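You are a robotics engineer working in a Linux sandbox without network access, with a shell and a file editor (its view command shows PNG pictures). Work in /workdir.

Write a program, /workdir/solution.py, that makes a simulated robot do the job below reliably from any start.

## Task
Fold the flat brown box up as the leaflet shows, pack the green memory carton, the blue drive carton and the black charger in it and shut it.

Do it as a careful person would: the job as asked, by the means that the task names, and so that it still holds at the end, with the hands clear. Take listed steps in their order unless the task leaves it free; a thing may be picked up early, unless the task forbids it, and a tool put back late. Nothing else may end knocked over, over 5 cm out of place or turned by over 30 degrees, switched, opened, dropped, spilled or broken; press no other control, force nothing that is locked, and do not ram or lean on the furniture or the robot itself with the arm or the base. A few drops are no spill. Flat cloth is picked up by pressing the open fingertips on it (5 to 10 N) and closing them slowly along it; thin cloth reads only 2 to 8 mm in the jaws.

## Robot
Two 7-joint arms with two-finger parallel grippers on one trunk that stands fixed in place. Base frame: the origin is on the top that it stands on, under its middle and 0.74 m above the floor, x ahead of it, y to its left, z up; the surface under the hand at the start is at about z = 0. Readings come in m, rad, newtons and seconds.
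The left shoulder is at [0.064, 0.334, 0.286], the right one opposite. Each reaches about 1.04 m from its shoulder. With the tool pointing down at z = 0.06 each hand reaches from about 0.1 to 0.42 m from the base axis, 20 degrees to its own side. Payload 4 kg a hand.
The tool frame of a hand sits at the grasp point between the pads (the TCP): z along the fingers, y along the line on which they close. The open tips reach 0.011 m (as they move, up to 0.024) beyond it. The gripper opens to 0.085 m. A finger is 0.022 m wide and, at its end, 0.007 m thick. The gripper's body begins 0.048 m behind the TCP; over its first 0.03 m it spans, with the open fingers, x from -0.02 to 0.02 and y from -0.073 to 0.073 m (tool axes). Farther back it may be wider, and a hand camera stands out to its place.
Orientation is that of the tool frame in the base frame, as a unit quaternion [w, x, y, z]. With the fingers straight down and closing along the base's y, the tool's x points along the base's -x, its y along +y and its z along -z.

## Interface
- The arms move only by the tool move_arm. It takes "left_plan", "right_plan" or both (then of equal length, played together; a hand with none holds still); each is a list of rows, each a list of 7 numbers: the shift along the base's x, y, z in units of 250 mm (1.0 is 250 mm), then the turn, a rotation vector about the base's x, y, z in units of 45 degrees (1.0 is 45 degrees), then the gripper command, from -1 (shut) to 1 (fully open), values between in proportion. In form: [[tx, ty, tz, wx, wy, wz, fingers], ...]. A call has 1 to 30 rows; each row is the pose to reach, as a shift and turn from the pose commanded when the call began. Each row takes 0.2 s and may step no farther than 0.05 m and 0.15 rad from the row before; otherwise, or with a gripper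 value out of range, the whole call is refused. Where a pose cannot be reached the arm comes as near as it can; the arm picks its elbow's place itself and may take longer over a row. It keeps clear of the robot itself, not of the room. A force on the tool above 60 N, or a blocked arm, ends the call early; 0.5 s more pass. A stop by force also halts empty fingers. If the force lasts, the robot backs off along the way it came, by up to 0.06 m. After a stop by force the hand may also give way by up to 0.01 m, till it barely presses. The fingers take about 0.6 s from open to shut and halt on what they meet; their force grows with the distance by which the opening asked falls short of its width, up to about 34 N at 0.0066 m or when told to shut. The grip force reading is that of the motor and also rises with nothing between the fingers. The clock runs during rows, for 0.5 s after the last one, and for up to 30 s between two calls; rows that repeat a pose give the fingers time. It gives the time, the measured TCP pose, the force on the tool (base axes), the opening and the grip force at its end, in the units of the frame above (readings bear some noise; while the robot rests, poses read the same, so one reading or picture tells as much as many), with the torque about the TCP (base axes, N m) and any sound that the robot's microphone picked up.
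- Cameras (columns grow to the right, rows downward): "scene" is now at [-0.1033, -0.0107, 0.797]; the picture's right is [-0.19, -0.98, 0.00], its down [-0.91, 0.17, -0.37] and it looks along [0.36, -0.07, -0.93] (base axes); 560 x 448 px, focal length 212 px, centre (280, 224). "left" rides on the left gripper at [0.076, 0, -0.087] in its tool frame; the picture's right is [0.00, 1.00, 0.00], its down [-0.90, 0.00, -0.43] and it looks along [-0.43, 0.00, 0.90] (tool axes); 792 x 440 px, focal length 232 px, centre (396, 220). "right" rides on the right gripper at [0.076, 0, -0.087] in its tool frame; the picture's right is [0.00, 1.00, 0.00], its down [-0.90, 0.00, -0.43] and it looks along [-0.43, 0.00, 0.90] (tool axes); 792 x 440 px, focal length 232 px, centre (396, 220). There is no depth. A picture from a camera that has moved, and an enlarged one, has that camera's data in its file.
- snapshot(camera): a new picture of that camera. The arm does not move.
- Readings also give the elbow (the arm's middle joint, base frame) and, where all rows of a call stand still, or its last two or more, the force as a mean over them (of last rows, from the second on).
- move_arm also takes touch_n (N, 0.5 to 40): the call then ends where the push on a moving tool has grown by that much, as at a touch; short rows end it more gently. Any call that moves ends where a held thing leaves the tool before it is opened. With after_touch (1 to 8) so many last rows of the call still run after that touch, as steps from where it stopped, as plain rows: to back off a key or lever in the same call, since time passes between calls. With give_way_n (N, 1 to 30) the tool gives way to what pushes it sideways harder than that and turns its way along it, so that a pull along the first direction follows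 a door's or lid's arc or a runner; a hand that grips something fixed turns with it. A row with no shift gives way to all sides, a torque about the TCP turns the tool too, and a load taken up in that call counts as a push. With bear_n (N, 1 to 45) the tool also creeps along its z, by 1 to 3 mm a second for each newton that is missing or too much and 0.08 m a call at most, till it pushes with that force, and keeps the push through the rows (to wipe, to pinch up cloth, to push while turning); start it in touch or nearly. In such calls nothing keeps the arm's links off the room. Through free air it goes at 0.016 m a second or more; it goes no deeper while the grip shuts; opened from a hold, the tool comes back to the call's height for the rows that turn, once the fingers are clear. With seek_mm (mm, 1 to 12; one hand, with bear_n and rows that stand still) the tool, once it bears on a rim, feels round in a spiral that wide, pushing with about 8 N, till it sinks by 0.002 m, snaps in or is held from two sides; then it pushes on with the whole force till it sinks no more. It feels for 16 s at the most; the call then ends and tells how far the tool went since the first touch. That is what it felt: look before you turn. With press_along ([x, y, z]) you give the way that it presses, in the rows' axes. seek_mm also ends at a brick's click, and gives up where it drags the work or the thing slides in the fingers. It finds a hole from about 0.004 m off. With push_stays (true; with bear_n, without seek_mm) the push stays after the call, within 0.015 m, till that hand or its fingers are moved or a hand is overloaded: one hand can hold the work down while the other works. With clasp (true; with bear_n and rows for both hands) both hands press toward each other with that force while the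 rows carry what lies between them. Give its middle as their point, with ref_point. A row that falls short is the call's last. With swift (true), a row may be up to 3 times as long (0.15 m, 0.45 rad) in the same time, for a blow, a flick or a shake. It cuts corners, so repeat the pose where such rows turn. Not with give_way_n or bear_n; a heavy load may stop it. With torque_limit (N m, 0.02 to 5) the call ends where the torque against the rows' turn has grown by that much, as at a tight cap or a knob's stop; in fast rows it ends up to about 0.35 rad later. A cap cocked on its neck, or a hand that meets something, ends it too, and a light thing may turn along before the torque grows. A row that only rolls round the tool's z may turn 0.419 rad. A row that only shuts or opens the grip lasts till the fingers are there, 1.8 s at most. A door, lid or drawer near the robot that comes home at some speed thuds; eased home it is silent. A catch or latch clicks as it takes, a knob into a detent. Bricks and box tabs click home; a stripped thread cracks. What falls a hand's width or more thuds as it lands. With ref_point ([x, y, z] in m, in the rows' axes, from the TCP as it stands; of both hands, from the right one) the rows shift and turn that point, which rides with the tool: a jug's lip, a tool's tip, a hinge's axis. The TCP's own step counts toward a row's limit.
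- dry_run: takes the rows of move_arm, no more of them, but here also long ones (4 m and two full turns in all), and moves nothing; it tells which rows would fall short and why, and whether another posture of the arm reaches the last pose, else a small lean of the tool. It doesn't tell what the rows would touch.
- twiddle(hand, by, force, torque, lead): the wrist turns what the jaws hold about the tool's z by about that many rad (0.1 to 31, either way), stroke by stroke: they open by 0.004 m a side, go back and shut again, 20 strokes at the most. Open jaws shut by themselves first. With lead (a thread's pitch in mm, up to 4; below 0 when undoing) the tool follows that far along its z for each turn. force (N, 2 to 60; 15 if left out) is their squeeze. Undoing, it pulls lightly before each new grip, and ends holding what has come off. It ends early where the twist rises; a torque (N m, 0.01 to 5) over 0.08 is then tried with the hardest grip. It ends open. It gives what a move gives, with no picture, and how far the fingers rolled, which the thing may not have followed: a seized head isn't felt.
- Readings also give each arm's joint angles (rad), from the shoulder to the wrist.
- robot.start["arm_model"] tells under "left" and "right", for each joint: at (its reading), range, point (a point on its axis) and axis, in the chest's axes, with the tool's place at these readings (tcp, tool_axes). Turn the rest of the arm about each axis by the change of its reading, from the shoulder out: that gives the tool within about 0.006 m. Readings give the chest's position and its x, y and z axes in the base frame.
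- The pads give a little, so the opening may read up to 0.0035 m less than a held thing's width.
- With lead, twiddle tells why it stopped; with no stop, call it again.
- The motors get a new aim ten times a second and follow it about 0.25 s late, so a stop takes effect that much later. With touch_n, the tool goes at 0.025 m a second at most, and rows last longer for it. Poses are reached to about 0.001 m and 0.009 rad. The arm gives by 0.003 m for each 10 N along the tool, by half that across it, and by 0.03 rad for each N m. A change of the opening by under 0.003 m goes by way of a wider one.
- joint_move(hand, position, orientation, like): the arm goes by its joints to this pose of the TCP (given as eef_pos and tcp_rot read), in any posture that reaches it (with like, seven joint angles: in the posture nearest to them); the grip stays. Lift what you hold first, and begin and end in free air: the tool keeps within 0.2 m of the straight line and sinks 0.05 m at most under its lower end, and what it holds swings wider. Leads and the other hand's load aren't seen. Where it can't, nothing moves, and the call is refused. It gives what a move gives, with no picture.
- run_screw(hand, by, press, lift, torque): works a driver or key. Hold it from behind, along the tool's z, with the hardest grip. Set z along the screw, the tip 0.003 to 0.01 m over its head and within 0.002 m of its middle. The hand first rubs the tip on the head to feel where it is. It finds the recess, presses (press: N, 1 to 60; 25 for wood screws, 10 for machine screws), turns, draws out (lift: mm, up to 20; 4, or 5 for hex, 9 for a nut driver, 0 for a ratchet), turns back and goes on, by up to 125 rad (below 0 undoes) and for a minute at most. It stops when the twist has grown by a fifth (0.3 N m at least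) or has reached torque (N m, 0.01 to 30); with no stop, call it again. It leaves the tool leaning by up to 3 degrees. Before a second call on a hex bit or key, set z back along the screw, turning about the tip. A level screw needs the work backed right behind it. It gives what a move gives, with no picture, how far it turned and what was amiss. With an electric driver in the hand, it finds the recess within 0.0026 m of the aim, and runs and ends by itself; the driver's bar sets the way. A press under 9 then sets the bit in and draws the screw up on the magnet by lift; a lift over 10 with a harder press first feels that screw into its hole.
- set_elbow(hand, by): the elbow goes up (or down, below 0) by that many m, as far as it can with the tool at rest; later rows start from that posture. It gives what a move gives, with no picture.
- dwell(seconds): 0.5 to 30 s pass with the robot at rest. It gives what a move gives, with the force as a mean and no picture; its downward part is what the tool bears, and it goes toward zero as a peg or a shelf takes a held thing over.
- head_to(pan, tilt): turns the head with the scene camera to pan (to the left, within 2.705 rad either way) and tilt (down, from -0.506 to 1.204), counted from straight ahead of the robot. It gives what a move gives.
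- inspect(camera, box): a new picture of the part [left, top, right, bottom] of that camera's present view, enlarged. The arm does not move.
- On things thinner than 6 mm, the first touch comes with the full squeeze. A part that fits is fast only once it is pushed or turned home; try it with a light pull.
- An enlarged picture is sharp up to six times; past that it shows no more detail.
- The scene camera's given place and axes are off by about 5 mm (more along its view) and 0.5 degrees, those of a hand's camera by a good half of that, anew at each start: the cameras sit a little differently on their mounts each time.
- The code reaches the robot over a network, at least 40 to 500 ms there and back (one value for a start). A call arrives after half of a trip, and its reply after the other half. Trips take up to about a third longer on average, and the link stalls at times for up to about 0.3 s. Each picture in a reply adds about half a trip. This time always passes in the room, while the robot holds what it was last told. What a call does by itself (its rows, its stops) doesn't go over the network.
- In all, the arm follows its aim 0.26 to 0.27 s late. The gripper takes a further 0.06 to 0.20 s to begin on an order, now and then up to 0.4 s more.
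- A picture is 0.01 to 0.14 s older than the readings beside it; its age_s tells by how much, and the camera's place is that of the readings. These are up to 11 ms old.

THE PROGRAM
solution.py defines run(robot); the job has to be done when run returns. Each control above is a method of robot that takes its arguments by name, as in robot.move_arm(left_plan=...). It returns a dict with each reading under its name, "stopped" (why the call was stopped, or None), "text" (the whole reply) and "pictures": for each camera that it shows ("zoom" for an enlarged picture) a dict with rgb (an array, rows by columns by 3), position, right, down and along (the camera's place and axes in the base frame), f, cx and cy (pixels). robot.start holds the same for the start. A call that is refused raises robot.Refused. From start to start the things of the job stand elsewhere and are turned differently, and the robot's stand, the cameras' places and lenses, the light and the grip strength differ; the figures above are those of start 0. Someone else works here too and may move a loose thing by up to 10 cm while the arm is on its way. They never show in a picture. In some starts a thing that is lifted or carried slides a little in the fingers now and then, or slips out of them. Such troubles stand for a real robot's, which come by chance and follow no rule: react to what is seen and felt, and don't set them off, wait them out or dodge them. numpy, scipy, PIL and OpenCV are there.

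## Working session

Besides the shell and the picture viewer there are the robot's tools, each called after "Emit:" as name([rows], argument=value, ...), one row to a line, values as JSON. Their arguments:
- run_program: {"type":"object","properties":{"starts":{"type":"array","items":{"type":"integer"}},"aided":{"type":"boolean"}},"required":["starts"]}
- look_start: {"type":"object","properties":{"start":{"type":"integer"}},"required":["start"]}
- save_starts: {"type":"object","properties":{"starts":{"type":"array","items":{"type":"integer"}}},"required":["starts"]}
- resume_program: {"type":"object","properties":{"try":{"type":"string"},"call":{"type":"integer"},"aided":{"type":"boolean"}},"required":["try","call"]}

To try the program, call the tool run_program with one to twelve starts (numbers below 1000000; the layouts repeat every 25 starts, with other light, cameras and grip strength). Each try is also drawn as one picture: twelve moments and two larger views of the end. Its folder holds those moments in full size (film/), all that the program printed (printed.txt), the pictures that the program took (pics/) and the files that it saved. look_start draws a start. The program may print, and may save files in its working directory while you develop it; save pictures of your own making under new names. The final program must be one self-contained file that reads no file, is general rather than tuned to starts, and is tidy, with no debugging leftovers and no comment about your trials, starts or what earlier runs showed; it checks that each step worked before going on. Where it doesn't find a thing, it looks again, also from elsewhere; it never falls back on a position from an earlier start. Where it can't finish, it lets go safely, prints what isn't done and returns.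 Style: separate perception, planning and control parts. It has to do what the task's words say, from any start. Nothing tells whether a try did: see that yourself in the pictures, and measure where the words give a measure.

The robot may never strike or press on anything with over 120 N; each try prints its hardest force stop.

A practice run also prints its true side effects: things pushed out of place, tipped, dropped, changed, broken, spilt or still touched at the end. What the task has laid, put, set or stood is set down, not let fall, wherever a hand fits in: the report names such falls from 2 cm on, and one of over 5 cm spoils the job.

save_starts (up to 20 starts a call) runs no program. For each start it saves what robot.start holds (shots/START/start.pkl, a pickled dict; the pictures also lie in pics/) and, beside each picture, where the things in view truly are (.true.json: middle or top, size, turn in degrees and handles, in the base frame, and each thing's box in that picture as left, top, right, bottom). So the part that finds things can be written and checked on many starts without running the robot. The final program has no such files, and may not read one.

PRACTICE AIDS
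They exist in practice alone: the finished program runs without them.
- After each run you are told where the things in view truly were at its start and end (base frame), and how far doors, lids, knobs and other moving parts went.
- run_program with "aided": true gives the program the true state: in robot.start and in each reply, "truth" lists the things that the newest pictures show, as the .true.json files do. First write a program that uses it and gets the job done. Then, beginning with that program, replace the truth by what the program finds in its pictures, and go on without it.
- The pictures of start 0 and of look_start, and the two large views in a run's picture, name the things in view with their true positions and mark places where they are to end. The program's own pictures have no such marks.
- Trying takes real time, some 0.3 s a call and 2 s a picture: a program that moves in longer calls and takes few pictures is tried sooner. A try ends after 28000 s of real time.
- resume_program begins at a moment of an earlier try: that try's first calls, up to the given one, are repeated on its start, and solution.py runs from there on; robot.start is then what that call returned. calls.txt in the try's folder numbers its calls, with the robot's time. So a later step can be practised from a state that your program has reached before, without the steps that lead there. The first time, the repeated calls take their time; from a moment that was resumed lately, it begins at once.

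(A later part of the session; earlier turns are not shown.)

```bash
cd /workdir; cat src/2_perception.py
```

```text
# ======================================================================================================
# Perception: colours, the box's outline, the items and the bare bench
# ======================================================================================================

CARD_REDNESS = 0.52


def square(size):
    return np.ones((size, size), np.uint8)


def chroma(rgb):
    """Brightness, log(red / green) and log(blue / green); shade leaves the last two as they are."""
    image = cv2.GaussianBlur(rgb.astype(np.float32), (0, 0), 0.8) + 2
    return image[..., 1], np.log(image[..., 0] / image[..., 1]), np.log(image[..., 2] / image[..., 1])


def bench_colour(pictures):
    """The green bench's brightness and chroma in these pictures of one camera."""
    samples = []
    for picture in pictures:
        level, red, blue = chroma(picture['rgb'])
        green = (red + blue < -0.38) & (red < -0.1) & (level > 30)
        samples.append(np.column_stack([level[green], red[green], blue[green]]))
    samples = np.concatenate(samples)
    if len(samples) < 500:
        raise Trouble('the bench is not in view')
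    return np.median(samples, axis=0)


class Colours:
    """A picture sorted by colour, measured from the colour of the bench."""

    def __init__(self, rgb, bench):
        level, red, blue = chroma(rgb)
        self.level = level / bench[0]
        self.redness = red - bench[1]
        self.blueness = blue - bench[2] + 0.173 * self.redness
        matt = (self.blueness > -0.16) & (self.blueness < 0.1) & (self.level > 0.22)
        self.card = matt & (self.redness >= CARD_REDNESS / 2) & (self.redness < 0.85)
        self.bench = matt & (self.redness < CARD_REDNESS / 2) & (self.redness > -0.16)
        self.votes = self.card.astype(np.float32) - self.bench

    def white(self, least_level):
        return (np.abs(self.redness - 0.34) < 0.16) & (np.abs(self.blueness - 0.18) < 0.12) & (self.level > least_level)

    def black(self, most_level, with_deep_shade=False):
        grey = (self.redness > 0.14) & (self.blueness > 0.06) | with_deep_shade & (self.level < 0.17)
        return cv2.morphologyEx((grey & (self.level < most_level)).astype(np.uint8), cv2.MORPH_OPEN, square(3))


@dataclass(frozen=True)
class View:
    """A picture with its camera: the rows of axes are the picture's right, its down and the line of sight."""
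    camera: str
    origin: np.ndarray
    axes: np.ndarray
    focal: float
    centre: np.ndarray
    colours: Colours

    def remounted(self, error):
        """With the camera shifted (mm) and turned (degrees) along and about its own axes."""
        turned = Rotation.from_rotvec(np.radians(error[3:])).as_matrix()
        return replace(self, origin=self.origin + error[:3] @ self.axes / 1000, axes=turned.T @ self.axes)

    def project(self, points):
        seen = (points - self.origin) @ self.axes.T
        return self.centre + self.focal * seen[..., :2] / np.maximum(seen[..., 2:], 0.02)

    def on_level(self, pixels, height):
        rays = np.column_stack([(pixels - self.centre) / self.focal, np.ones(len(pixels))]) @ self.axes
        return self.origin + rays * (height - self.origin[2]) / np.minimum(rays[:, 2:], -0.05)

    def sample(self, image, pixels):
        """The image's values at an array [row, column, uv] of pixels; zero outside the picture."""
        pixels = pixels.astype(np.float32)
        return cv2.remap(image.astype(np.float32), pixels[..., 0], pixels[..., 1], cv2.INTER_LINEAR)

    def silhouette(self, solids):
        mask = np.zeros(self.colours.card.shape, np.uint8)
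        for corners in solids:
            hull = cv2.convexHull(np.round(16 * self.project(corners.reshape(-1, 3))).astype(np.int32))
            cv2.fillConvexPoly(mask, hull, 1, shift=4)
        return mask


def climb(score, start, steps, halvings):
    """Raise the score by steps along each parameter, halving the steps whenever none of them helps."""
    best, steps = np.array(start, float), np.array(steps, float)
    top = score(best)
    for _ in range(halvings + 1):
        for _ in range(25):
            before = top
            for move in np.concatenate([np.diag(steps), -np.diag(steps)]):
                if (value := score(best + move)) > top:
                    best, top = best + move, value
            if top == before:
                break
        steps /= 2
    return best, top


def box_corners(box):
    return np.concatenate([slab.reshape(-1, 3) for slab in box.slabs().values()])


@dataclass(frozen=True)
class EdgeMarks:
    """Points on the model's outline, each as a blend of two corners, and where a picture shows that outline."""
    first: np.ndarray
    second: np.ndarray
    share: np.ndarray
    normals: np.ndarray
    found: np.ndarray

    def misses(self, view, corners):
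        points = corners[self.first] * (1 - self.share) + corners[self.second] * self.share
        return ((view.project(points) - self.found) * self.normals).sum(axis=1)


def mark_edges(view, box, span):
    """Look up to span pixels to either side of the model's outline for the change from card to bench."""
    slabs = list(box.slabs().values())
    pixels = view.project(box_corners(box))
    first, second, share, normals, offset = [], [], [], [], 0
    for slab in slabs:
        own = pixels[offset:offset + slab.size // 3]
        hull = cv2.convexHull(own.astype(np.float32), returnPoints=False).ravel()
        for start, end in zip(hull, np.roll(hull, -1)):
            side = own[end] - own[start]
            length = np.linalg.norm(side)
            for along in np.arange(3, min(length, 400) - 2, 4):
                first.append(offset + start)
                second.append(offset + end)
                share.append([along / length])
                normals.append((side[1] / length, -side[0] / length))
        offset += len(own)
    first, second, share, normals = np.array(first), np.array(second), np.array(share), np.array(normals)
    points = pixels[first] * (1 - share) + pixels[second] * share
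    steps = np.arange(-span - 3, span + 4)
    lines = points[:, None] + steps[None, :, None] * normals[:, None]
    on_outline = view.sample(view.silhouette(slabs), lines)[:, span + 5:span + 8].max(axis=1) < 0.5
    excess = view.sample(view.colours.redness, lines) - CARD_REDNESS / 2
    votes = view.sample(view.colours.votes, lines)
    here, beyond = excess[:, 3:-4], excess[:, 4:-3]
    crossing = ((here >= 0) & (beyond < 0) & (votes[:, :-7] + votes[:, 1:-6] > 1.5)
                & (votes[:, 6:-1] + votes[:, 7:] < -1.5))
    offsets = np.where(crossing, steps[3:-4] + here / np.maximum(here - beyond, 1e-6), np.inf)
    nearest = offsets[np.arange(len(offsets)), np.abs(offsets).argmin(axis=1)]
    good = on_outline & np.isfinite(nearest)
    return EdgeMarks(first[good], second[good], share[good], normals[good],
                     points[good] + nearest[good, None] * normals[good])


def varied(box, change, free):
    """The box shifted (mm), turned and with the free angles changed (degrees)."""
    place = Place(box.place.x + change[0] / 1000, box.place.y + change[1] / 1000, box.place.yaw + change[2])
    return replace(box, place=place).folded({name: box.angle(name) + by for name, by in zip(free, change[3:])})


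def cover(views, box):
    """How much more card than bench the box's silhouette covers in the views."""
    slabs = box.slabs().values()
    return sum(cv2.sumElems(view.colours.votes * view.silhouette(slabs))[0] for view in views)


def fit_edges(views, box, free, cameras=(), spans=(4, 3)):
    """Fit the box to the outlines in the views, and with it the mounts of the named cameras."""
    count = 3 + len(free)
    spread = np.array([100, 100, 50] + [8] * len(free) + [4, 4, 4, 0.4, 0.4, 0.4] * len(cameras))

    def unpack(change):
        errors = dict(zip(cameras, change[count:].reshape(-1, 6)))
        placed = [view.remounted(errors[view.camera]) if cameras else view for view in views]
        return varied(box, change[:count], free), placed, errors

    def misses(change):
        trial, placed, _ = unpack(change)
        corners = box_corners(trial)
        return np.concatenate([mark.misses(view, corners) for mark, view in zip(marks, placed)] + [change / spread])

    change = np.zeros(len(spread))
    for span in spans:
        trial, placed, _ = unpack(change)
        marks = [mark_edges(view, trial, span) for view in placed]
        change = least_squares(misses, change, loss='soft_l1', f_scale=0.5, max_nfev=12).x
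    trial, _, errors = unpack(change)
    return trial, errors


GOOD_FIT, POOR_FIT = 0.008, 0.05


def mismatch(views, box):
    """The share of the pixels along the box's outline that show card outside it or bench inside it."""
    near, far = square(7), square(19)
    wrong = total = 0
    for view in views:
        shape = view.silhouette(box.slabs().values())
        outside, inside = cv2.dilate(shape, far) > cv2.dilate(shape, near), cv2.erode(shape, near) > cv2.erode(shape, far)
        wrong += (view.colours.card & outside).sum() + (view.colours.bench & inside).sum()
        total += np.count_nonzero(view.colours.votes[outside | inside])
    return wrong / total if total > 1000 else 1.0


def settle_place(views, box):
    change, _ = climb(lambda change: cover(views, varied(box, change, ())), (0, 0, 0), (12, 12, 4), 2)
    return varied(box, change, ())


def settle_angles(views, box, names, pitch):
    """Try the named angles together through their whole range; where the pictures can't tell, they stay."""
    ranges = [(box.angle(name), *range(0, 111, pitch)) for name in names]
    trials = [box.folded(dict(zip(names, angles))) for angles in itertools.product(*ranges)]
    return max(trials, key=lambda trial: cover(views, trial)
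               - 1.5 * sum(abs(trial.angle(name) - box.angle(name)) for name in names))


def box_guesses(views, box, free):
    """Fits of the box: first near to what is believed, then with all folds free, then from other places."""
    def fitted(box, chains):
        for names in chains:
            box = settle_angles(views, box, names, 5 if len(names) == 1 else 10)
        box = settle_place(views, box)
        for name in dict.fromkeys(itertools.chain(*chains)):
            box = settle_angles(views, box, [name], 5)
        return fit_edges(views, box, list(dict.fromkeys(itertools.chain(*chains))))[0]

    named = [[name] for name in free]
    every = [['front wall', 'inner wall'], ['back wall', 'lid']] + [[name] for name in PANELS if name != 'base']
    yield fitted(box, named)
    yield fitted(settle_place(views, box), named)
    yield fitted(box, every)
    if box.angle('back wall') > 10:
        yield fitted(replace(box, tipped=not box.tipped), named + [['back wall']])
    starts = itertools.product((-70, 0, 70), (-70, 0, 70), (-30, 0, 30))
    box = max((settle_place(views, varied(box, start, ())) for start in starts), key=lambda trial: cover(views, trial))
    yield fitted(box, named)
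    yield fitted(box, every)


def track_box(views, box, free):
    """The box as the views show it, starting from what is believed and with the named angles left free."""
    fits = []
    for guess in box_guesses(views, box, free):
        fits.append((mismatch(views, guess), guess))
        if fits[-1][0] < GOOD_FIT:
            return guess
    misfit, guess = min(fits, key=lambda fit: fit[0] + GOOD_FIT * fits.index(fit) / 2)
    if misfit > POOR_FIT:
        raise Trouble('the box does not look as it should')
    return guess


GRID = 0.004
GRID_X, GRID_Y = np.meshgrid(np.arange(-0.16, 0.52, GRID), np.arange(-0.8, 0.8, GRID), indexing='ij')


def from_above(view, image):
    """The image as it lies on the bench, over the grid."""
    return view.sample(image, view.project(np.stack([GRID_X, GRID_Y, np.zeros_like(GRID_X)], axis=-1)))


def find_blank(view):
    """The flat blank's rough place, by matching its outline at every turn."""
    votes = np.pad(from_above(view, view.colours.votes), 65)
    best = (-np.inf, None)
    for yaw in range(-180, 180, 4):
        middle = Place(0, 0, yaw).point(0, BLANK_MIDDLE)
        shape = np.zeros((131, 131), np.uint8)
        for slab in Box(Place(-middle[0], -middle[1], yaw)).slabs().values():
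            cv2.fillConvexPoly(shape, np.round(slab[0, :, 1::-1] / GRID + 65).astype(np.int32), 1)
        pattern = 2.0 * shape.astype(np.float32) - cv2.dilate(shape, square(11))
        _, score, _, (column, row) = cv2.minMaxLoc(cv2.matchTemplate(votes, pattern, cv2.TM_CCORR))
        if score / shape.sum() > best[0]:
            best = (score / shape.sum(), Place(GRID_X[row, 0] - middle[0], GRID_Y[0, column] - middle[1], yaw))
    if best[0] < 0.6:
        raise Trouble('the flat box is not to be seen')
    return Box(best[1])


class Cameras:
    """Turns pictures into views, with each camera's colour cast and the error of its mount taken out."""

    def __init__(self, pictures):
        """Calibrates on (camera, picture) pairs that show the flat blank, the first one all of it."""
        names = sorted({camera for camera, _ in pictures})
        self.bench = {name: bench_colour([picture for camera, picture in pictures if camera == name]) for name in names}
        self.errors = {name: np.zeros(6) for name in names}
        views = [self.view(*pair) for pair in pictures]
        self.blank, self.errors = fit_edges(views, find_blank(views[0]), (), names, spans=(14, 8, 4, 3))
        if mismatch([view.remounted(self.errors[view.camera]) for view in views], self.blank) > 2 * GOOD_FIT:
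            raise Trouble('the pictures of the flat box do not agree')

    def view(self, camera, picture):
        return plain_view(camera, picture, self.bench[camera]).remounted(self.errors[camera])


def plain_view(camera, picture, bench):
    axes = np.array([picture['right'], picture['down'], picture['along']], float)
    return View(camera, np.array(picture['position'], float), axes, float(picture['f']),
                np.array([picture['cx'], picture['cy']]) - 0.5, Colours(picture['rgb'], bench))


def work_window(view):
    """The part of the head camera's picture that shows where the box is worked on."""
    pixels = view.project(np.array(list(itertools.product((-0.05, 0.46), (-0.34, 0.34), (0, 0.06)))))
    return [int(edge) for edge in (*pixels.min(axis=0), *pixels.max(axis=0))]


def bench_ends(view):
    """How far the bench runs to the right and to the left (as y) and ahead (as x), as far as the grid goes."""
    bare = cv2.erode((from_above(view, view.colours.bench) > 0.9).astype(np.uint8), square(3))
    columns, rows = GRID_Y[0, bare.sum(axis=0) > 3], GRID_X[bare.sum(axis=1) > 10, 0]
    return columns.min() - GRID, columns.max() + GRID, rows.max() + GRID


LABEL_SHARE = (0.81, 0.88)


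def outlines(mask):
    return [outline for outline in cv2.findContours(mask.astype(np.uint8), cv2.RETR_LIST, cv2.CHAIN_APPROX_NONE)[0]
            if len(outline) > 30]


def rough_lie(view, outline, item, height, least_share):
    """(x, y, yaw) in millimetres of a patch at this height, or None if it is off the bench or of the wrong size."""
    flat = view.on_level(cv2.convexHull(outline)[:, 0].astype(float), height / 1000)[:, :2]
    (x, y), sizes, angle = cv2.minAreaRect((1000 * flat).astype(np.float32))
    fits = 0.5 < min(sizes) / item.width < 2 and least_share < max(sizes) / item.length < 1.6
    if fits and GRID_X.min() < x / 1000 < 0.46 and abs(y) < 720:
        return x, y, angle - 90 * (sizes[0] > sizes[1])
    return None


def item_mark(item, lie):
    """The solid by which an item is known: the charger's rounded black body, or the white label on a carton."""
    if item is CHARGER:
        return item.corners(lie, 1, item.height - 1, margin=-1.2)
    label = replace(item, width=item.width * LABEL_SHARE[0], length=item.length * LABEL_SHARE[1])
    return label.corners(lie, item.height)


def mark_outlines(view, item):
    """Outlines of the patches that have the colour of the item's mark."""
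    if item is CHARGER:
        return [outline for level, deep in itertools.product((0.6, 1.1), (False, True))
                for outline in outlines(view.colours.black(level, deep))]
    return outlines(view.colours.white(0.75))


def looks_like(view, item, lie):
    """Whether the item's top looks right: a carton's coloured rim, or the charger's bar code between plain ends."""
    colours = view.colours
    if item is CHARGER:
        x, y = np.meshgrid(np.arange(-14, 15, 2), np.arange(-38, 39, 2))
        spots = lie.to_room(np.column_stack([x.ravel(), y.ravel(), np.full(x.size, item.height)]))
        level = view.sample(colours.level, view.project(spots).reshape(*x.shape, 2))
        ends, middle = level[np.abs(y) > 27], level[np.abs(y) < 20]
        body = np.median(ends)
        return body < 1 and np.percentile(middle, 93) > max(1.45 * body, body + 0.2, 1.25 * np.percentile(ends, 95))
    rim = view.silhouette([item.corners(lie, item.height)]) > view.silhouette([item_mark(item, lie)])
    if not rim.any():
        return False
    blueness, redness = np.median(colours.blueness[rim]), np.median(colours.redness[rim])
    return blueness > 0.3 if item is DRIVE else blueness < 0.15 and redness < 0.2


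def item_sightings(view, item, floor):
    """(match, lie) for each patch in the view that has the shape and colours of the item, lying face up."""
    def lie_at(at):
        return Lie(at[0] / 1000, at[1] / 1000, at[2], floor)

    def match(at):
        shape = view.silhouette([item_mark(item, lie_at(at))])
        return cv2.countNonZero(shape & blob) / cv2.countNonZero(shape | blob)

    sightings = []
    for outline in mark_outlines(view, item):
        if start := rough_lie(view, outline, item, floor + item.height * (0.5 if item is CHARGER else 1), 0.6):
            blob = cv2.fillConvexPoly(np.zeros(view.colours.card.shape, np.uint8), cv2.convexHull(outline), 1)
            at, overlap = climb(match, start, (4, 4, 8), 4)
            if overlap > 0.78 and looks_like(view, item, lie_at(at)):
                sightings.append((overlap, lie_at(at)))
    return sightings


def find_item(views, item, floor=0.0):
    """How the item lies flat on that floor, from the view that shows it best, or None."""
    sightings = [sighting for view in views for sighting in item_sightings(view, item, floor)]
    return max(sightings, key=lambda sighting: sighting[0])[1] if sightings else None


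def body_patches(view, item):
    """The pixels that may show any side of the item. Black that runs off the picture is the robot's own."""
    colours = view.colours
    if item is CHARGER:
        _, parts = cv2.connectedComponents(colours.black(0.7))
        body = ~np.isin(parts, np.concatenate([[0], parts[0], parts[-1]]))
    else:
        count, parts = cv2.connectedComponents(colours.white(0.45).astype(np.uint8))
        blue, green = colours.blueness > 0.33, (colours.redness < 0.08) & (colours.blueness < 0.15)
        by_blue, by_green = (np.bincount(parts[cv2.dilate(rim.astype(np.uint8), square(7)) > 0], minlength=count)
                             for rim in (blue, green))
        labels = np.flatnonzero(by_green > 3 * by_blue if item is MEMORY else 3 * by_blue > by_green)
        tinted = green & (colours.redness < -0.2) if item is MEMORY else blue
        rimmed = cv2.dilate(np.isin(parts, labels[labels > 0]).astype(np.uint8), square(5)) > 0
        body = tinted & (colours.level > 0.1) | rimmed
    body = cv2.morphologyEx(body.astype(np.uint8), cv2.MORPH_CLOSE, square(7))
    return cv2.drawContours(body, cv2.findContours(body, cv2.RETR_EXTERNAL, cv2.CHAIN_APPROX_SIMPLE)[0], -1, 1, -1)


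def find_fallen_item(views, item, further_views=()):
    """How the item lies, be it leaning or face down, by its silhouettes; or None if none of the views shows it well.

    The further views only help with the fit.
    """
    def lie_at(at):
        x, y, yaw, height, pitch, roll = at
        centred = Lie(x / 1000, y / 1000, yaw, height, pitch, roll)
        x, y, floor = centred.to_room([(0, 0, -item.height / 2)])[0]
        return replace(centred, x=x, y=y, floor=1000 * floor)

    def score(at):
        corners = item.corners(lie_at(at), 0, item.height, margin=-0.8)
        covered = [cv2.sumElems(vote * view.silhouette([corners]))[0] for view, vote in zip(all_views, votes)]
        sunk = max(-1000 * corners[:, 2].min(), 0)
        return weights @ covered - 0.03 * sunk - np.abs(at[4:]) @ (0.002, 0.004)

    all_views = [*views, *further_views]
    patches = [body_patches(view, item) for view in all_views]
    votes = [np.where(patch, 1, -0.4 * view.colours.card - view.colours.bench).astype(np.float32)
             for view, patch in zip(all_views, patches)]
    fits = []
    for witness, patch in zip(views, patches):
        for outline in outlines(patch):
            if not (start := rough_lie(witness, outline, item, 25, 0.5)):
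                continue
            pixel_sizes = [np.linalg.norm(1000 * view.origin - (*start[:2], 25)) / view.focal for view in all_views]
            weights = np.square(pixel_sizes) / (item.width * item.length)
            starts = [(*start, height, pitch, 0) for height, pitch in ((12, 0), (35, -35), (35, 35), (55, 0))]
            at, top = max((climb(score, at, (8, 8, 12, 8, 16, 16), 3) for at in starts), key=lambda fit: fit[1])
            shape = witness.silhouette([item.corners(lie_at(at), 0, item.height)])
            blob = cv2.drawContours(np.zeros_like(shape), [outline], -1, 1, -1)
            if top > 1 and cv2.countNonZero(shape & blob) > 0.58 * cv2.countNonZero(shape | blob):
                fits.append((top, lie_at(at)))
    if not fits:
        return None
    lie = max(fits, key=lambda fit: fit[0])[1]
    if max(abs(lie.pitch), abs(lie.roll), lie.floor) < 10:
        return Lie(lie.x, lie.y, lie.yaw, float(np.clip(lie.floor, 0, CARD)))
    return lie


class BenchMap:
    """Where the bench is bare, and how far it is from each spot to anything that is not part of the job."""

    def __init__(self, views, box, places, lifted):
        def footprint(solids, margin):
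            mask = np.zeros(GRID_X.shape, np.uint8)
            for corners in solids:
                cells = (corners.reshape(-1, 3)[:, 1::-1] - (GRID_Y.min(), GRID_X.min())) / GRID
                cv2.fillConvexPoly(mask, cv2.convexHull(np.round(cells).astype(np.int32)), 1)
            return cv2.dilate(mask, square(2 * margin + 1)) > 0

        seen = np.any([from_above(view, view.colours.bench) > 0.5 for view in views], axis=0)
        seen = cv2.morphologyEx(seen.astype(np.uint8), cv2.MORPH_CLOSE, square(5)) > 0
        items = {item: item.corners(place, 0) for item, place in places.items()}
        others = [corners for item, corners in items.items() if item is not lifted]
        self.bare = (seen | footprint([items[lifted]], 4)) & ~footprint(others, 1) & ~footprint(box.slabs().values(), 6)
        harmless = seen | footprint([*items.values(), *box.slabs().values()], 4)
        harmless |= GRID_X > GRID_X[seen].max() - 0.02
        self.room = GRID * cv2.distanceTransform(harmless.astype(np.uint8), cv2.DIST_L2, 3)

    @staticmethod
    def cells(points):
        rows, columns = np.round((points[:, :2] - (GRID_X.min(), GRID_Y.min())) / GRID).astype(int).T
        return np.clip(rows, 0, GRID_X.shape[0] - 1), np.clip(columns, 0, GRID_X.shape[1] - 1)

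    def is_bare(self, place, half_width, half_length):
        spots = itertools.product(np.linspace(-half_width, half_width, 15), np.linspace(-half_length, half_length, 17), [0])
        return self.bare[self.cells(place.to_room(list(spots)))].all()

    def room_at(self, points):
        return self.room[self.cells(points)]
```

```bash
cd /workdir; cat dev/hook_base.py dev/hook_job.py; echo ------; cat /tmp/h.py; echo -----; cat /tmp/g.py; ls runs | tail -30; ls shots | head -40
```

```text
# ---------------- dev hooks
import pickle, os, time, sys
np.set_printoptions(precision=3,suppress=True,linewidth=200)
class Watchdog(BaseException): pass
class Spy:
    def __init__(s,robot):
        s._r=robot; s.t0=time.time(); s.start=robot.start; s.Refused=robot.Refused; s.n=0; s.T={}; s.k=0; s.old={}; s.step=''
        s.note(robot.start)
    def note(s,r):
        if 'left_eef_pos' in r: s.last=r
        for t in r.get('truth',[]) or []: s.T[t['name'].replace('flat brown box ','')]=t
    def __getattr__(s,name):
        def f(**kw):
            s.n+=1
            if s.n>1800 or s.last['time_s']>2100 or time.time()-s.t0>2700: raise Watchdog()
            r=getattr(s._r,name)(**kw); s.note(r)
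            if 'left_eef_pos' in r:
                fr=sys._getframe(1); names=[]
                while fr:
                    if isinstance(fr.f_locals.get('self'),Job): names.append('%s:%d'%(fr.f_code.co_name,fr.f_lineno))
                    fr=fr.f_back
                hs=[h for h in HANDS if h+'_plan' in kw] or HANDS; t=s.T.get('flat brown box',{})
                open('log.txt','a').write('%d %s %s '%(s.n,name[:4],names[0] if names else '')+' '.join('%s%s F%s g%.1f'%(h[0],np.round(1000*np.array(r[h+'_eef_pos'])).astype(int).tolist(),np.round(r[h+'_ft_force']).astype(int).tolist(),1000*r[h+'_finger_gap']) for h in hs).replace(', ',',')+' %s %s'%((r['stopped'] or '')[:70],r.get('heard') or '')+' | %s %s '%(t.get('centre','')[:2],t.get('yaw'))+' '.join('%s=%.0f'%(''.join(w[0] for w in n.split()),v['now']) for n,v in s.T.items() if 'now' in v and n in PANELS and abs(v['now']-s.old.get(n,0))>1.5 and not(s.step[:4]=='roll' and n in FRONT))+s.tab(r,hs)+'\n')
                s.old.update({n:v['now'] for n,v in s.T.items() if 'now' in v and abs(v['now']-s.old.get(n,0))>1.5})
            if name in('snapshot','inspect'):
                p=list(r['pictures'].values())[0]; q={k:v for k,v in p.items() if k!='rgb'}
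                q['png']=cv2.imencode('.png',p['rgb'])[1]; q['camera']=kw['camera']; q['truth']=dict(s.T); q['step']=s.step; q['call']=s.n
                q['hands']={h:(s.last[h+'_eef_pos'],s.last[h+'_tcp_rot'],s.last[h+'_finger_gap']) for h in HANDS}
                os.makedirs('v',exist_ok=True); pickle.dump(q,open('v/%04d.pkl'%s.n,'wb'))
            return r
        return f
    def tab(s,r,hs):
        if s.step[:4]!='roll' or 'wall top' not in s.T: return ''
        fw,wt,iw=[s.T[k]['now'] for k in FRONT]
        return ' <%.1f %.1f %.1f tab %.1f,%.1f> ff%.0f'%(fw,wt,iw,-66.4-45.3*cos(fw)-7.1*cos(fw+wt)-46.2*cos(fw+wt+iw),1.5+45.3*sin(fw)+7.1*sin(fw+wt)+46.2*sin(fw+wt+iw),max(r[h+'_finger_force'] for h in hs))
    def tag(s,state,free):
        pickle.dump((state,free,dict(s.T)),open('v/%04d.look'%s.n,'wb'))

RESUME=None
STOP=None
ABS=False
DROP=0
exec(open('/workdir/dev/cfg.py').read())
def truth_box(spy,mir):
    T=spy.T; t=T.get('flat brown box')
    if not t: return None,{}
    pl=Place(t['centre'][0],-t['centre'][1] if mir else t['centre'][1],180-t['yaw'] if mir else t['yaw'])
    sw=lambda n: n.replace('left','#').replace('right','left').replace('#','right') if mir else n
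    return pl,{sw(n):v['now'] for n,v in T.items() if 'now' in v and sw(n) in PANELS},t.get('tilt',0)
def ab(n): return ''.join(w[0] for w in n.split())
def report(j,spy,free=()):
    mir=isinstance(j.arms.robot,Mirror); r=truth_box(spy,mir); b=j.box
    o='  #%d look (%.0f,%.0f,%.1f)'%(spy.n,b.place.x*1000,b.place.y*1000,b.place.yaw)
    if r[0]:
        if not b.tipped: o+=' err %.1f,%.1f,%.1f'%(1000*(b.place.x-r[0].x),1000*(b.place.y-r[0].y),wrap(b.place.yaw-r[0].yaw))
        o+=''.join(' %s %.0f/%.0f'%(ab(n),b.angle(n),r[1].get(n,np.nan)) for n in PANELS if n in free or abs(b.angle(n)-r[1].get(n,b.angle(n)))>9)
        if r[2]: o+=' tilt %s'%r[2]
    else: o+=''.join(' %s %.0f'%(ab(n),b.angle(n)) for n in free)
    open('looks.txt','a').write(o+'\n'); open('log.txt','a').write(o+'\n')
def dump_state(j):
    b=j.box; c=j.cameras
    d={k:v for k,v in vars(j).items() if k not in('arms','box','cameras','views','lies','looked_after','packed','fallen','failed_grasps')}
    return dict(mir=isinstance(j.arms.robot,Mirror),sounds=j.arms.sounds,gaps={h:j.arms.aim[h].gap for h in HANDS},rest=d,
      box=b and (b.place.x,b.place.y,b.place.yaw,b.angles,b.tipped),cam=c and (c.bench,c.errors),
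      places={i.name:(p.x,p.y,p.yaw) for i,p in j.lies.items()})
def load_state(j,spy,s):
    if s['mir']: j.arms=Arms(Mirror(spy,spy.start))
    j.arms.sounds=s['sounds']; vars(j).update(s['rest'])
    for h in HANDS: j.arms.aim[h]=j.arms.aim[h].opened(s['gaps'][h])
    if s['box']: j.box=Box(Place(*s['box'][:3]),*s['box'][3:])
    if s['cam']: j.cameras=Cameras.__new__(Cameras); j.cameras.bench,j.cameras.errors=s['cam']
    j.lies={i:Lie(*s['places'][i.name]) for i in ITEMS if i.name in s['places']}
def run(robot):
    import traceback
    spy=Spy(robot); j=Job(spy); first=0
    if RESUME:
        s=pickle.load(open('/workdir/runs/%s/state/%02d.pkl'%RESUME,'rb')); load_state(j,spy,s); first=RESUME[1]; spy.n=s['n']; spy.T=s['T']
    look=Job.look
    def spy_look(self,*free,**kw):
        r=look(self,*free,**kw); report(self,spy,free); spy.tag(dump_state(self),free); return r
    Job.look=spy_look
    rest=Arms.go_to_rest
    def abs_rest(self,height):
        away=[h for h in HANDS if np.linalg.norm(self.aim[h].pos-rest_pose(h).pos)>0.005]; rest(self,height)
        for h in away:
            pose=rest_pose(h); x,y,z,w=pose.rot.as_quat().tolist()
            self.call('joint_move',hand=h,position=pose.pos.tolist(),orientation=[w,x,y,z],like=list(map(float,self.reading[h+'_joint angles']))); self.take_bearings(h)
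    if ABS: Arms.go_to_rest=abs_rest
    sd=Job.set_down; dropped=set(); rng=np.random.default_rng(int(1e6*abs(spy.start['left_eef_pos'][1]))+int(1e6*abs(spy.start['right_eef_pos'][0])))
    def drop(self,hand,pose,height):
        if DROP and spy.step[:4]=='pack' and spy.step not in dropped and rng.random()<DROP:
            dropped.add(spy.step); a=self.arms; h=pose.opened(0.0); top=a.aim[hand].at_least(pose.pos[2]+height)
            path=travel_path(hand,a.aim[hand],a.reading[hand+'_joint angles'][6],[top,h.raised(height)])
            near=[k for k,q in enumerate(path) if np.linalg.norm(q.pos[:2]-pose.pos[:2])<(0.27 if height>0.1 else 0.12)]
            k=rng.choice(near); a.play({hand:path[:k+1]}); at=np.round(self.box.place.to_own(a.aim[hand].pos)); a.grip(hand,pose.gap+0.012); a.wait(1.5); self.overview()
            t=spy.T[spy.step[9:]]; c=np.array(t['centre'])*(1,-1 if isinstance(a.robot,Mirror) else 1,1)
            print('DROP',spy.step[9:14],at,'->',np.round(self.box.place.to_own(c)),t['yaw'],t.get('tilt'),'#%d'%spy.n)
            raise Trouble('forced')
        return sd(self,hand,pose,height)
    Job.set_down=drop
    os.makedirs('state',exist_ok=True); t0=time.time()
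    steps=j.steps()
    for k,(title,step,args) in enumerate(steps):
        if k<first: continue
        j.arms.wait(0.5)
        pickle.dump({**dump_state(j),'n':spy.n,'T':spy.T},open('state/%02d.pkl'%k,'wb'))
        spy.step=title; 
        for f in('looks.txt','log.txt'): open(f,'a').write('[%d] #%d t%.0f r%.0f %s\n'%(k,spy.n,spy.last['time_s'],time.time()-t0,title))
        if STOP is not None and k>=STOP: return
        try:
            if not j.attempt(title,step,args,*([TRIES] if TRIES else [])): print('FAILED at',k); return
        except BaseException: print(traceback.format_exc()[-900:]); return
        if k==1: report(j,spy)
    print('DONE t%.0f r%.0f'%(spy.last['time_s'],time.time()-t0),{ab(n):v['now'] for n,v in spy.T.items() if n in('lid','back wall','lid flap','inner wall')})
------
import sys; sys.path.insert(0,'/workdir/dev')
from looks import *
import main
class FakeArms:
    moves=0
def job_at(f):
    V,P,b,free,tb,T,st=load_look(f)
    j=Job.__new__(Job); j.views=V; j.box=b; w=st['rest']['walls']; j.walls=wall_balls(w[0,1]+50,w[1,1]-50,0.52 if st['mir'] else 0.4); j.lies={}; j.fallen={}; j.failed_grasps=[]; j.packed=set()
    j.lies={i:Lie(*st['places'][i.name]) for i in ITEMS if i.name in st['places']}
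    for it in ITEMS:
        l=find_item(V,it)
        if l: j.lies[it]=l
    return j,T
if __name__=='__main__':
  for f,it in (('runs/064_start117/v/0028.look',MEMORY),('runs/064_start123/v/0041.look',DRIVE),(sorted(glob.glob('runs/064_start116/v/*.look'))[-1],DRIVE)):
    j,T=job_at(f); lie=j.lies[it]; print(f,lie,j.walls[:2,1])
    bench=BenchMap(j.views,j.box,j.lies,it); goals={h:parking_places(bench,it,lie,h) for h in HANDS}
    print({h:[(round(g.x,2),round(g.y,3)) for c,g in v] for h,v in goals.items()})
    others=[item_balls(o,a) for o,a in j.lies.items() if o is not it]
    obs=np.concatenate([j.walls,card_balls(j.box,False),*others])
    for r,c,g in grasp_options('right',it,lie,obs,it.height-4)[:3]:
        print('%.0f'%(1000*r),g.shift,g.camera,g.lean,g.side_lean,[round(1000*leeway('right',[g.setting_down(w,9).raised(b) for b in(0,.04,.08,.12)],np.concatenate([j.walls,card_balls(j.box,True)]))) for _,go in goals['right'][:1] for w in(go,go.turned_round())])
-----
import sys; sys.path.insert(0,'/workdir/dev')
from looks import *
import json
for s in range(25):
    T={}
    for f in glob.glob('shots/%d/pics/*.true.json'%s)+glob.glob('shots/%d/*.true.json'%s):
        d=json.load(open(f)); d=d if isinstance(d,list) else d.get('things',d)
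        for t in d: T[t['name']]=t
    o=[]
    for it in ITEMS:
        if it.name not in T: continue
        t=T[it.name]; l=Lie(*t['centre'][:2],t['yaw']+90*(t['size'][0]>t['size'][1]))
        h='left' if l.y>0 else 'right'
        r,c,g=grasp_options(h,it,l,wall_balls((-0.8,0.8)),it.height-4)[0]
        if r<0.02 or g.shift or g.side_lean: o.append('%s %.0f s%d c%d l%d sl%d'%(it.name[:3],1000*r,g.shift,g.camera,g.lean,g.side_lean))
    if o: print(s,o)
062_start20
062_start3
063_start102
063_start110
063_start111
063_start112
063_start113
063_start114
063_start115
063_start116
063_start117
063_start118
064_start102
064_start112
064_start114
064_start116
064_start117
064_start119
064_start121
064_start122
064_start123
064_start124
065_start101
065_start105
065_start114
065_start116
065_start117
065_start121
065_start123
065_start124
0
1
10
11
12
13
14
15
16
17
18
19
2
20
21
22
23
24
3
4
5
6
7
8
9
```

```bash
cd /workdir; cat runs/065_start105/printed.txt | head -40; cat runs/065_start116/printed.txt | head -60; cat lg.sh
```

```text
clear the bench: no way to reach the green memory carton
clear the bench: no way to reach the green memory carton
clear the bench: no way to reach the green memory carton
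clear the bench: no way to reach the green memory carton
clear the bench: no way to reach the green memory carton
clear the bench: no way to reach the green memory carton
FAILED at 2
pack the black charger: a move was stopped: stopped in row 16 (left hand): the held thing left the tool; the commanded pose is now the measured one
pack the black charger: no way to reach the black charger
pack the black charger: no way to reach the black charger
pack the black charger: no way to reach the black charger
pack the black charger: no way to reach the black charger
pack the black charger: no way to reach the black charger
FAILED at 18
#!/bin/bash
# ./lg.sh RUNDIR from_step [nlines]
awk -v s="[$2]" 'index($0,s)==1{p=1} p' /workdir/runs/$1/log.txt | head -${3:-40} | cut -c1-${4:-170} | sed 's/ move / /; s/the commanded pose.*//; s/  */ /g'
```

```bash
cd /workdir; ls runs/065_start105/v runs/065_start116/v | tail -50 | tr '\n' ' '; cat dev/looks.py; cat dev/vv.py; python3 dev/looks.py $(ls runs/065_start105/v/*.look | head -1) $(ls runs/065_start116/v/*.look | tail -1)
```

```text
0304.pkl 0305.look 0305.pkl 0310.pkl 0311.pkl 0322.pkl 0323.pkl 0324.look 0324.pkl 0329.pkl 0330.pkl 0341.pkl 0342.pkl 0343.look 0343.pkl 0353.pkl 0354.pkl 0355.look 0355.pkl 0358.pkl 0367.pkl 0368.pkl 0369.look 0369.pkl 0372.pkl 0381.pkl 0382.pkl 0383.look 0383.pkl 0386.pkl 0392.pkl 0393.pkl 0394.look 0394.pkl 0395.pkl 0396.pkl 0397.look 0397.pkl 0398.pkl 0399.pkl 0400.look 0400.pkl 0401.pkl 0402.pkl 0403.look 0403.pkl 0404.pkl 0405.pkl 0406.look 0406.pkl import sys; sys.path.insert(0,'/workdir'); sys.path.insert(0,'/workdir/dev')
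from main import *
import vv,glob,pickle,os,time
def load_look(f):
    st,free,T=pickle.load(open(f,'rb')); n=int(os.path.basename(f)[:4]); d=os.path.dirname(f)
    C=Cameras.__new__(Cameras); C.bench,C.errors=st['cam']; V=[]; P=[]
    for k in (n-2,n-1,n):
        p=vv.load('%s/%04d.pkl'%(d,k)); cam=p['camera']
        if st['mir']: p=Mirror.reflect_picture(Mirror,p); cam=OTHER.get(cam,cam)
        V.append(C.view(cam,p)); P.append(p)
    mir=st['mir']; t=T.get('flat brown box'); tb=None
    if t:
        sw=lambda n: n.replace('left','#').replace('right','left').replace('#','right') if mir else n
        tb=Box(Place(t['centre'][0],-t['centre'][1] if mir else t['centre'][1],180-t['yaw'] if mir else t['yaw']),{sw(n):v['now'] for n,v in T.items() if 'now' in v and sw(n) in PANELS})
    return V,P,Box(Place(*st['box'][:3]),*st['box'][3:]),free,tb,T,st
def draw(V,P,box):
    out=[]
    for v,p in zip(V,P):
        im=np.ascontiguousarray((255*(p['rgb']/255)**.7).astype('u1'))
        for s in box.slabs().values(): cv2.polylines(im,[np.round(v.project(s[1])*16).astype('i4')],True,(255,0,255),1,cv2.LINE_AA,4)
        out.append(im)
    return out
if __name__=='__main__':
    ims=[]
    for f in sys.argv[1:]:
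        V,P,b,*_=load_look(f); ims+=draw(V,P,b)
    vv.sheet(ims,3,600)
import sys,pickle,cv2,numpy as np,glob
def load(f):
    q=pickle.load(open(f,'rb')); q['rgb']=cv2.imdecode(q['png'],1); return q
def sheet(ims,nc,w,out='/tmp/v.png'):
    ims=[cv2.resize(i,(w,int(w*i.shape[0]/i.shape[1])),interpolation=cv2.INTER_AREA) for i in ims]
    rows=[]
    for k in range(0,len(ims),nc):
        r=ims[k:k+nc]; h=max(i.shape[0] for i in r); R=np.zeros((h,w*nc,3),'u1')
        for j,i in enumerate(r): R[:i.shape[0],j*w:(j+1)*w]=i
        rows.append(R)
    cv2.imwrite(out,np.vstack(rows)[...,::-1])
if __name__=='__main__':
    sheet([load(f)['rgb'] for f in sys.argv[3:]],int(sys.argv[1]),int(sys.argv[2]))
```

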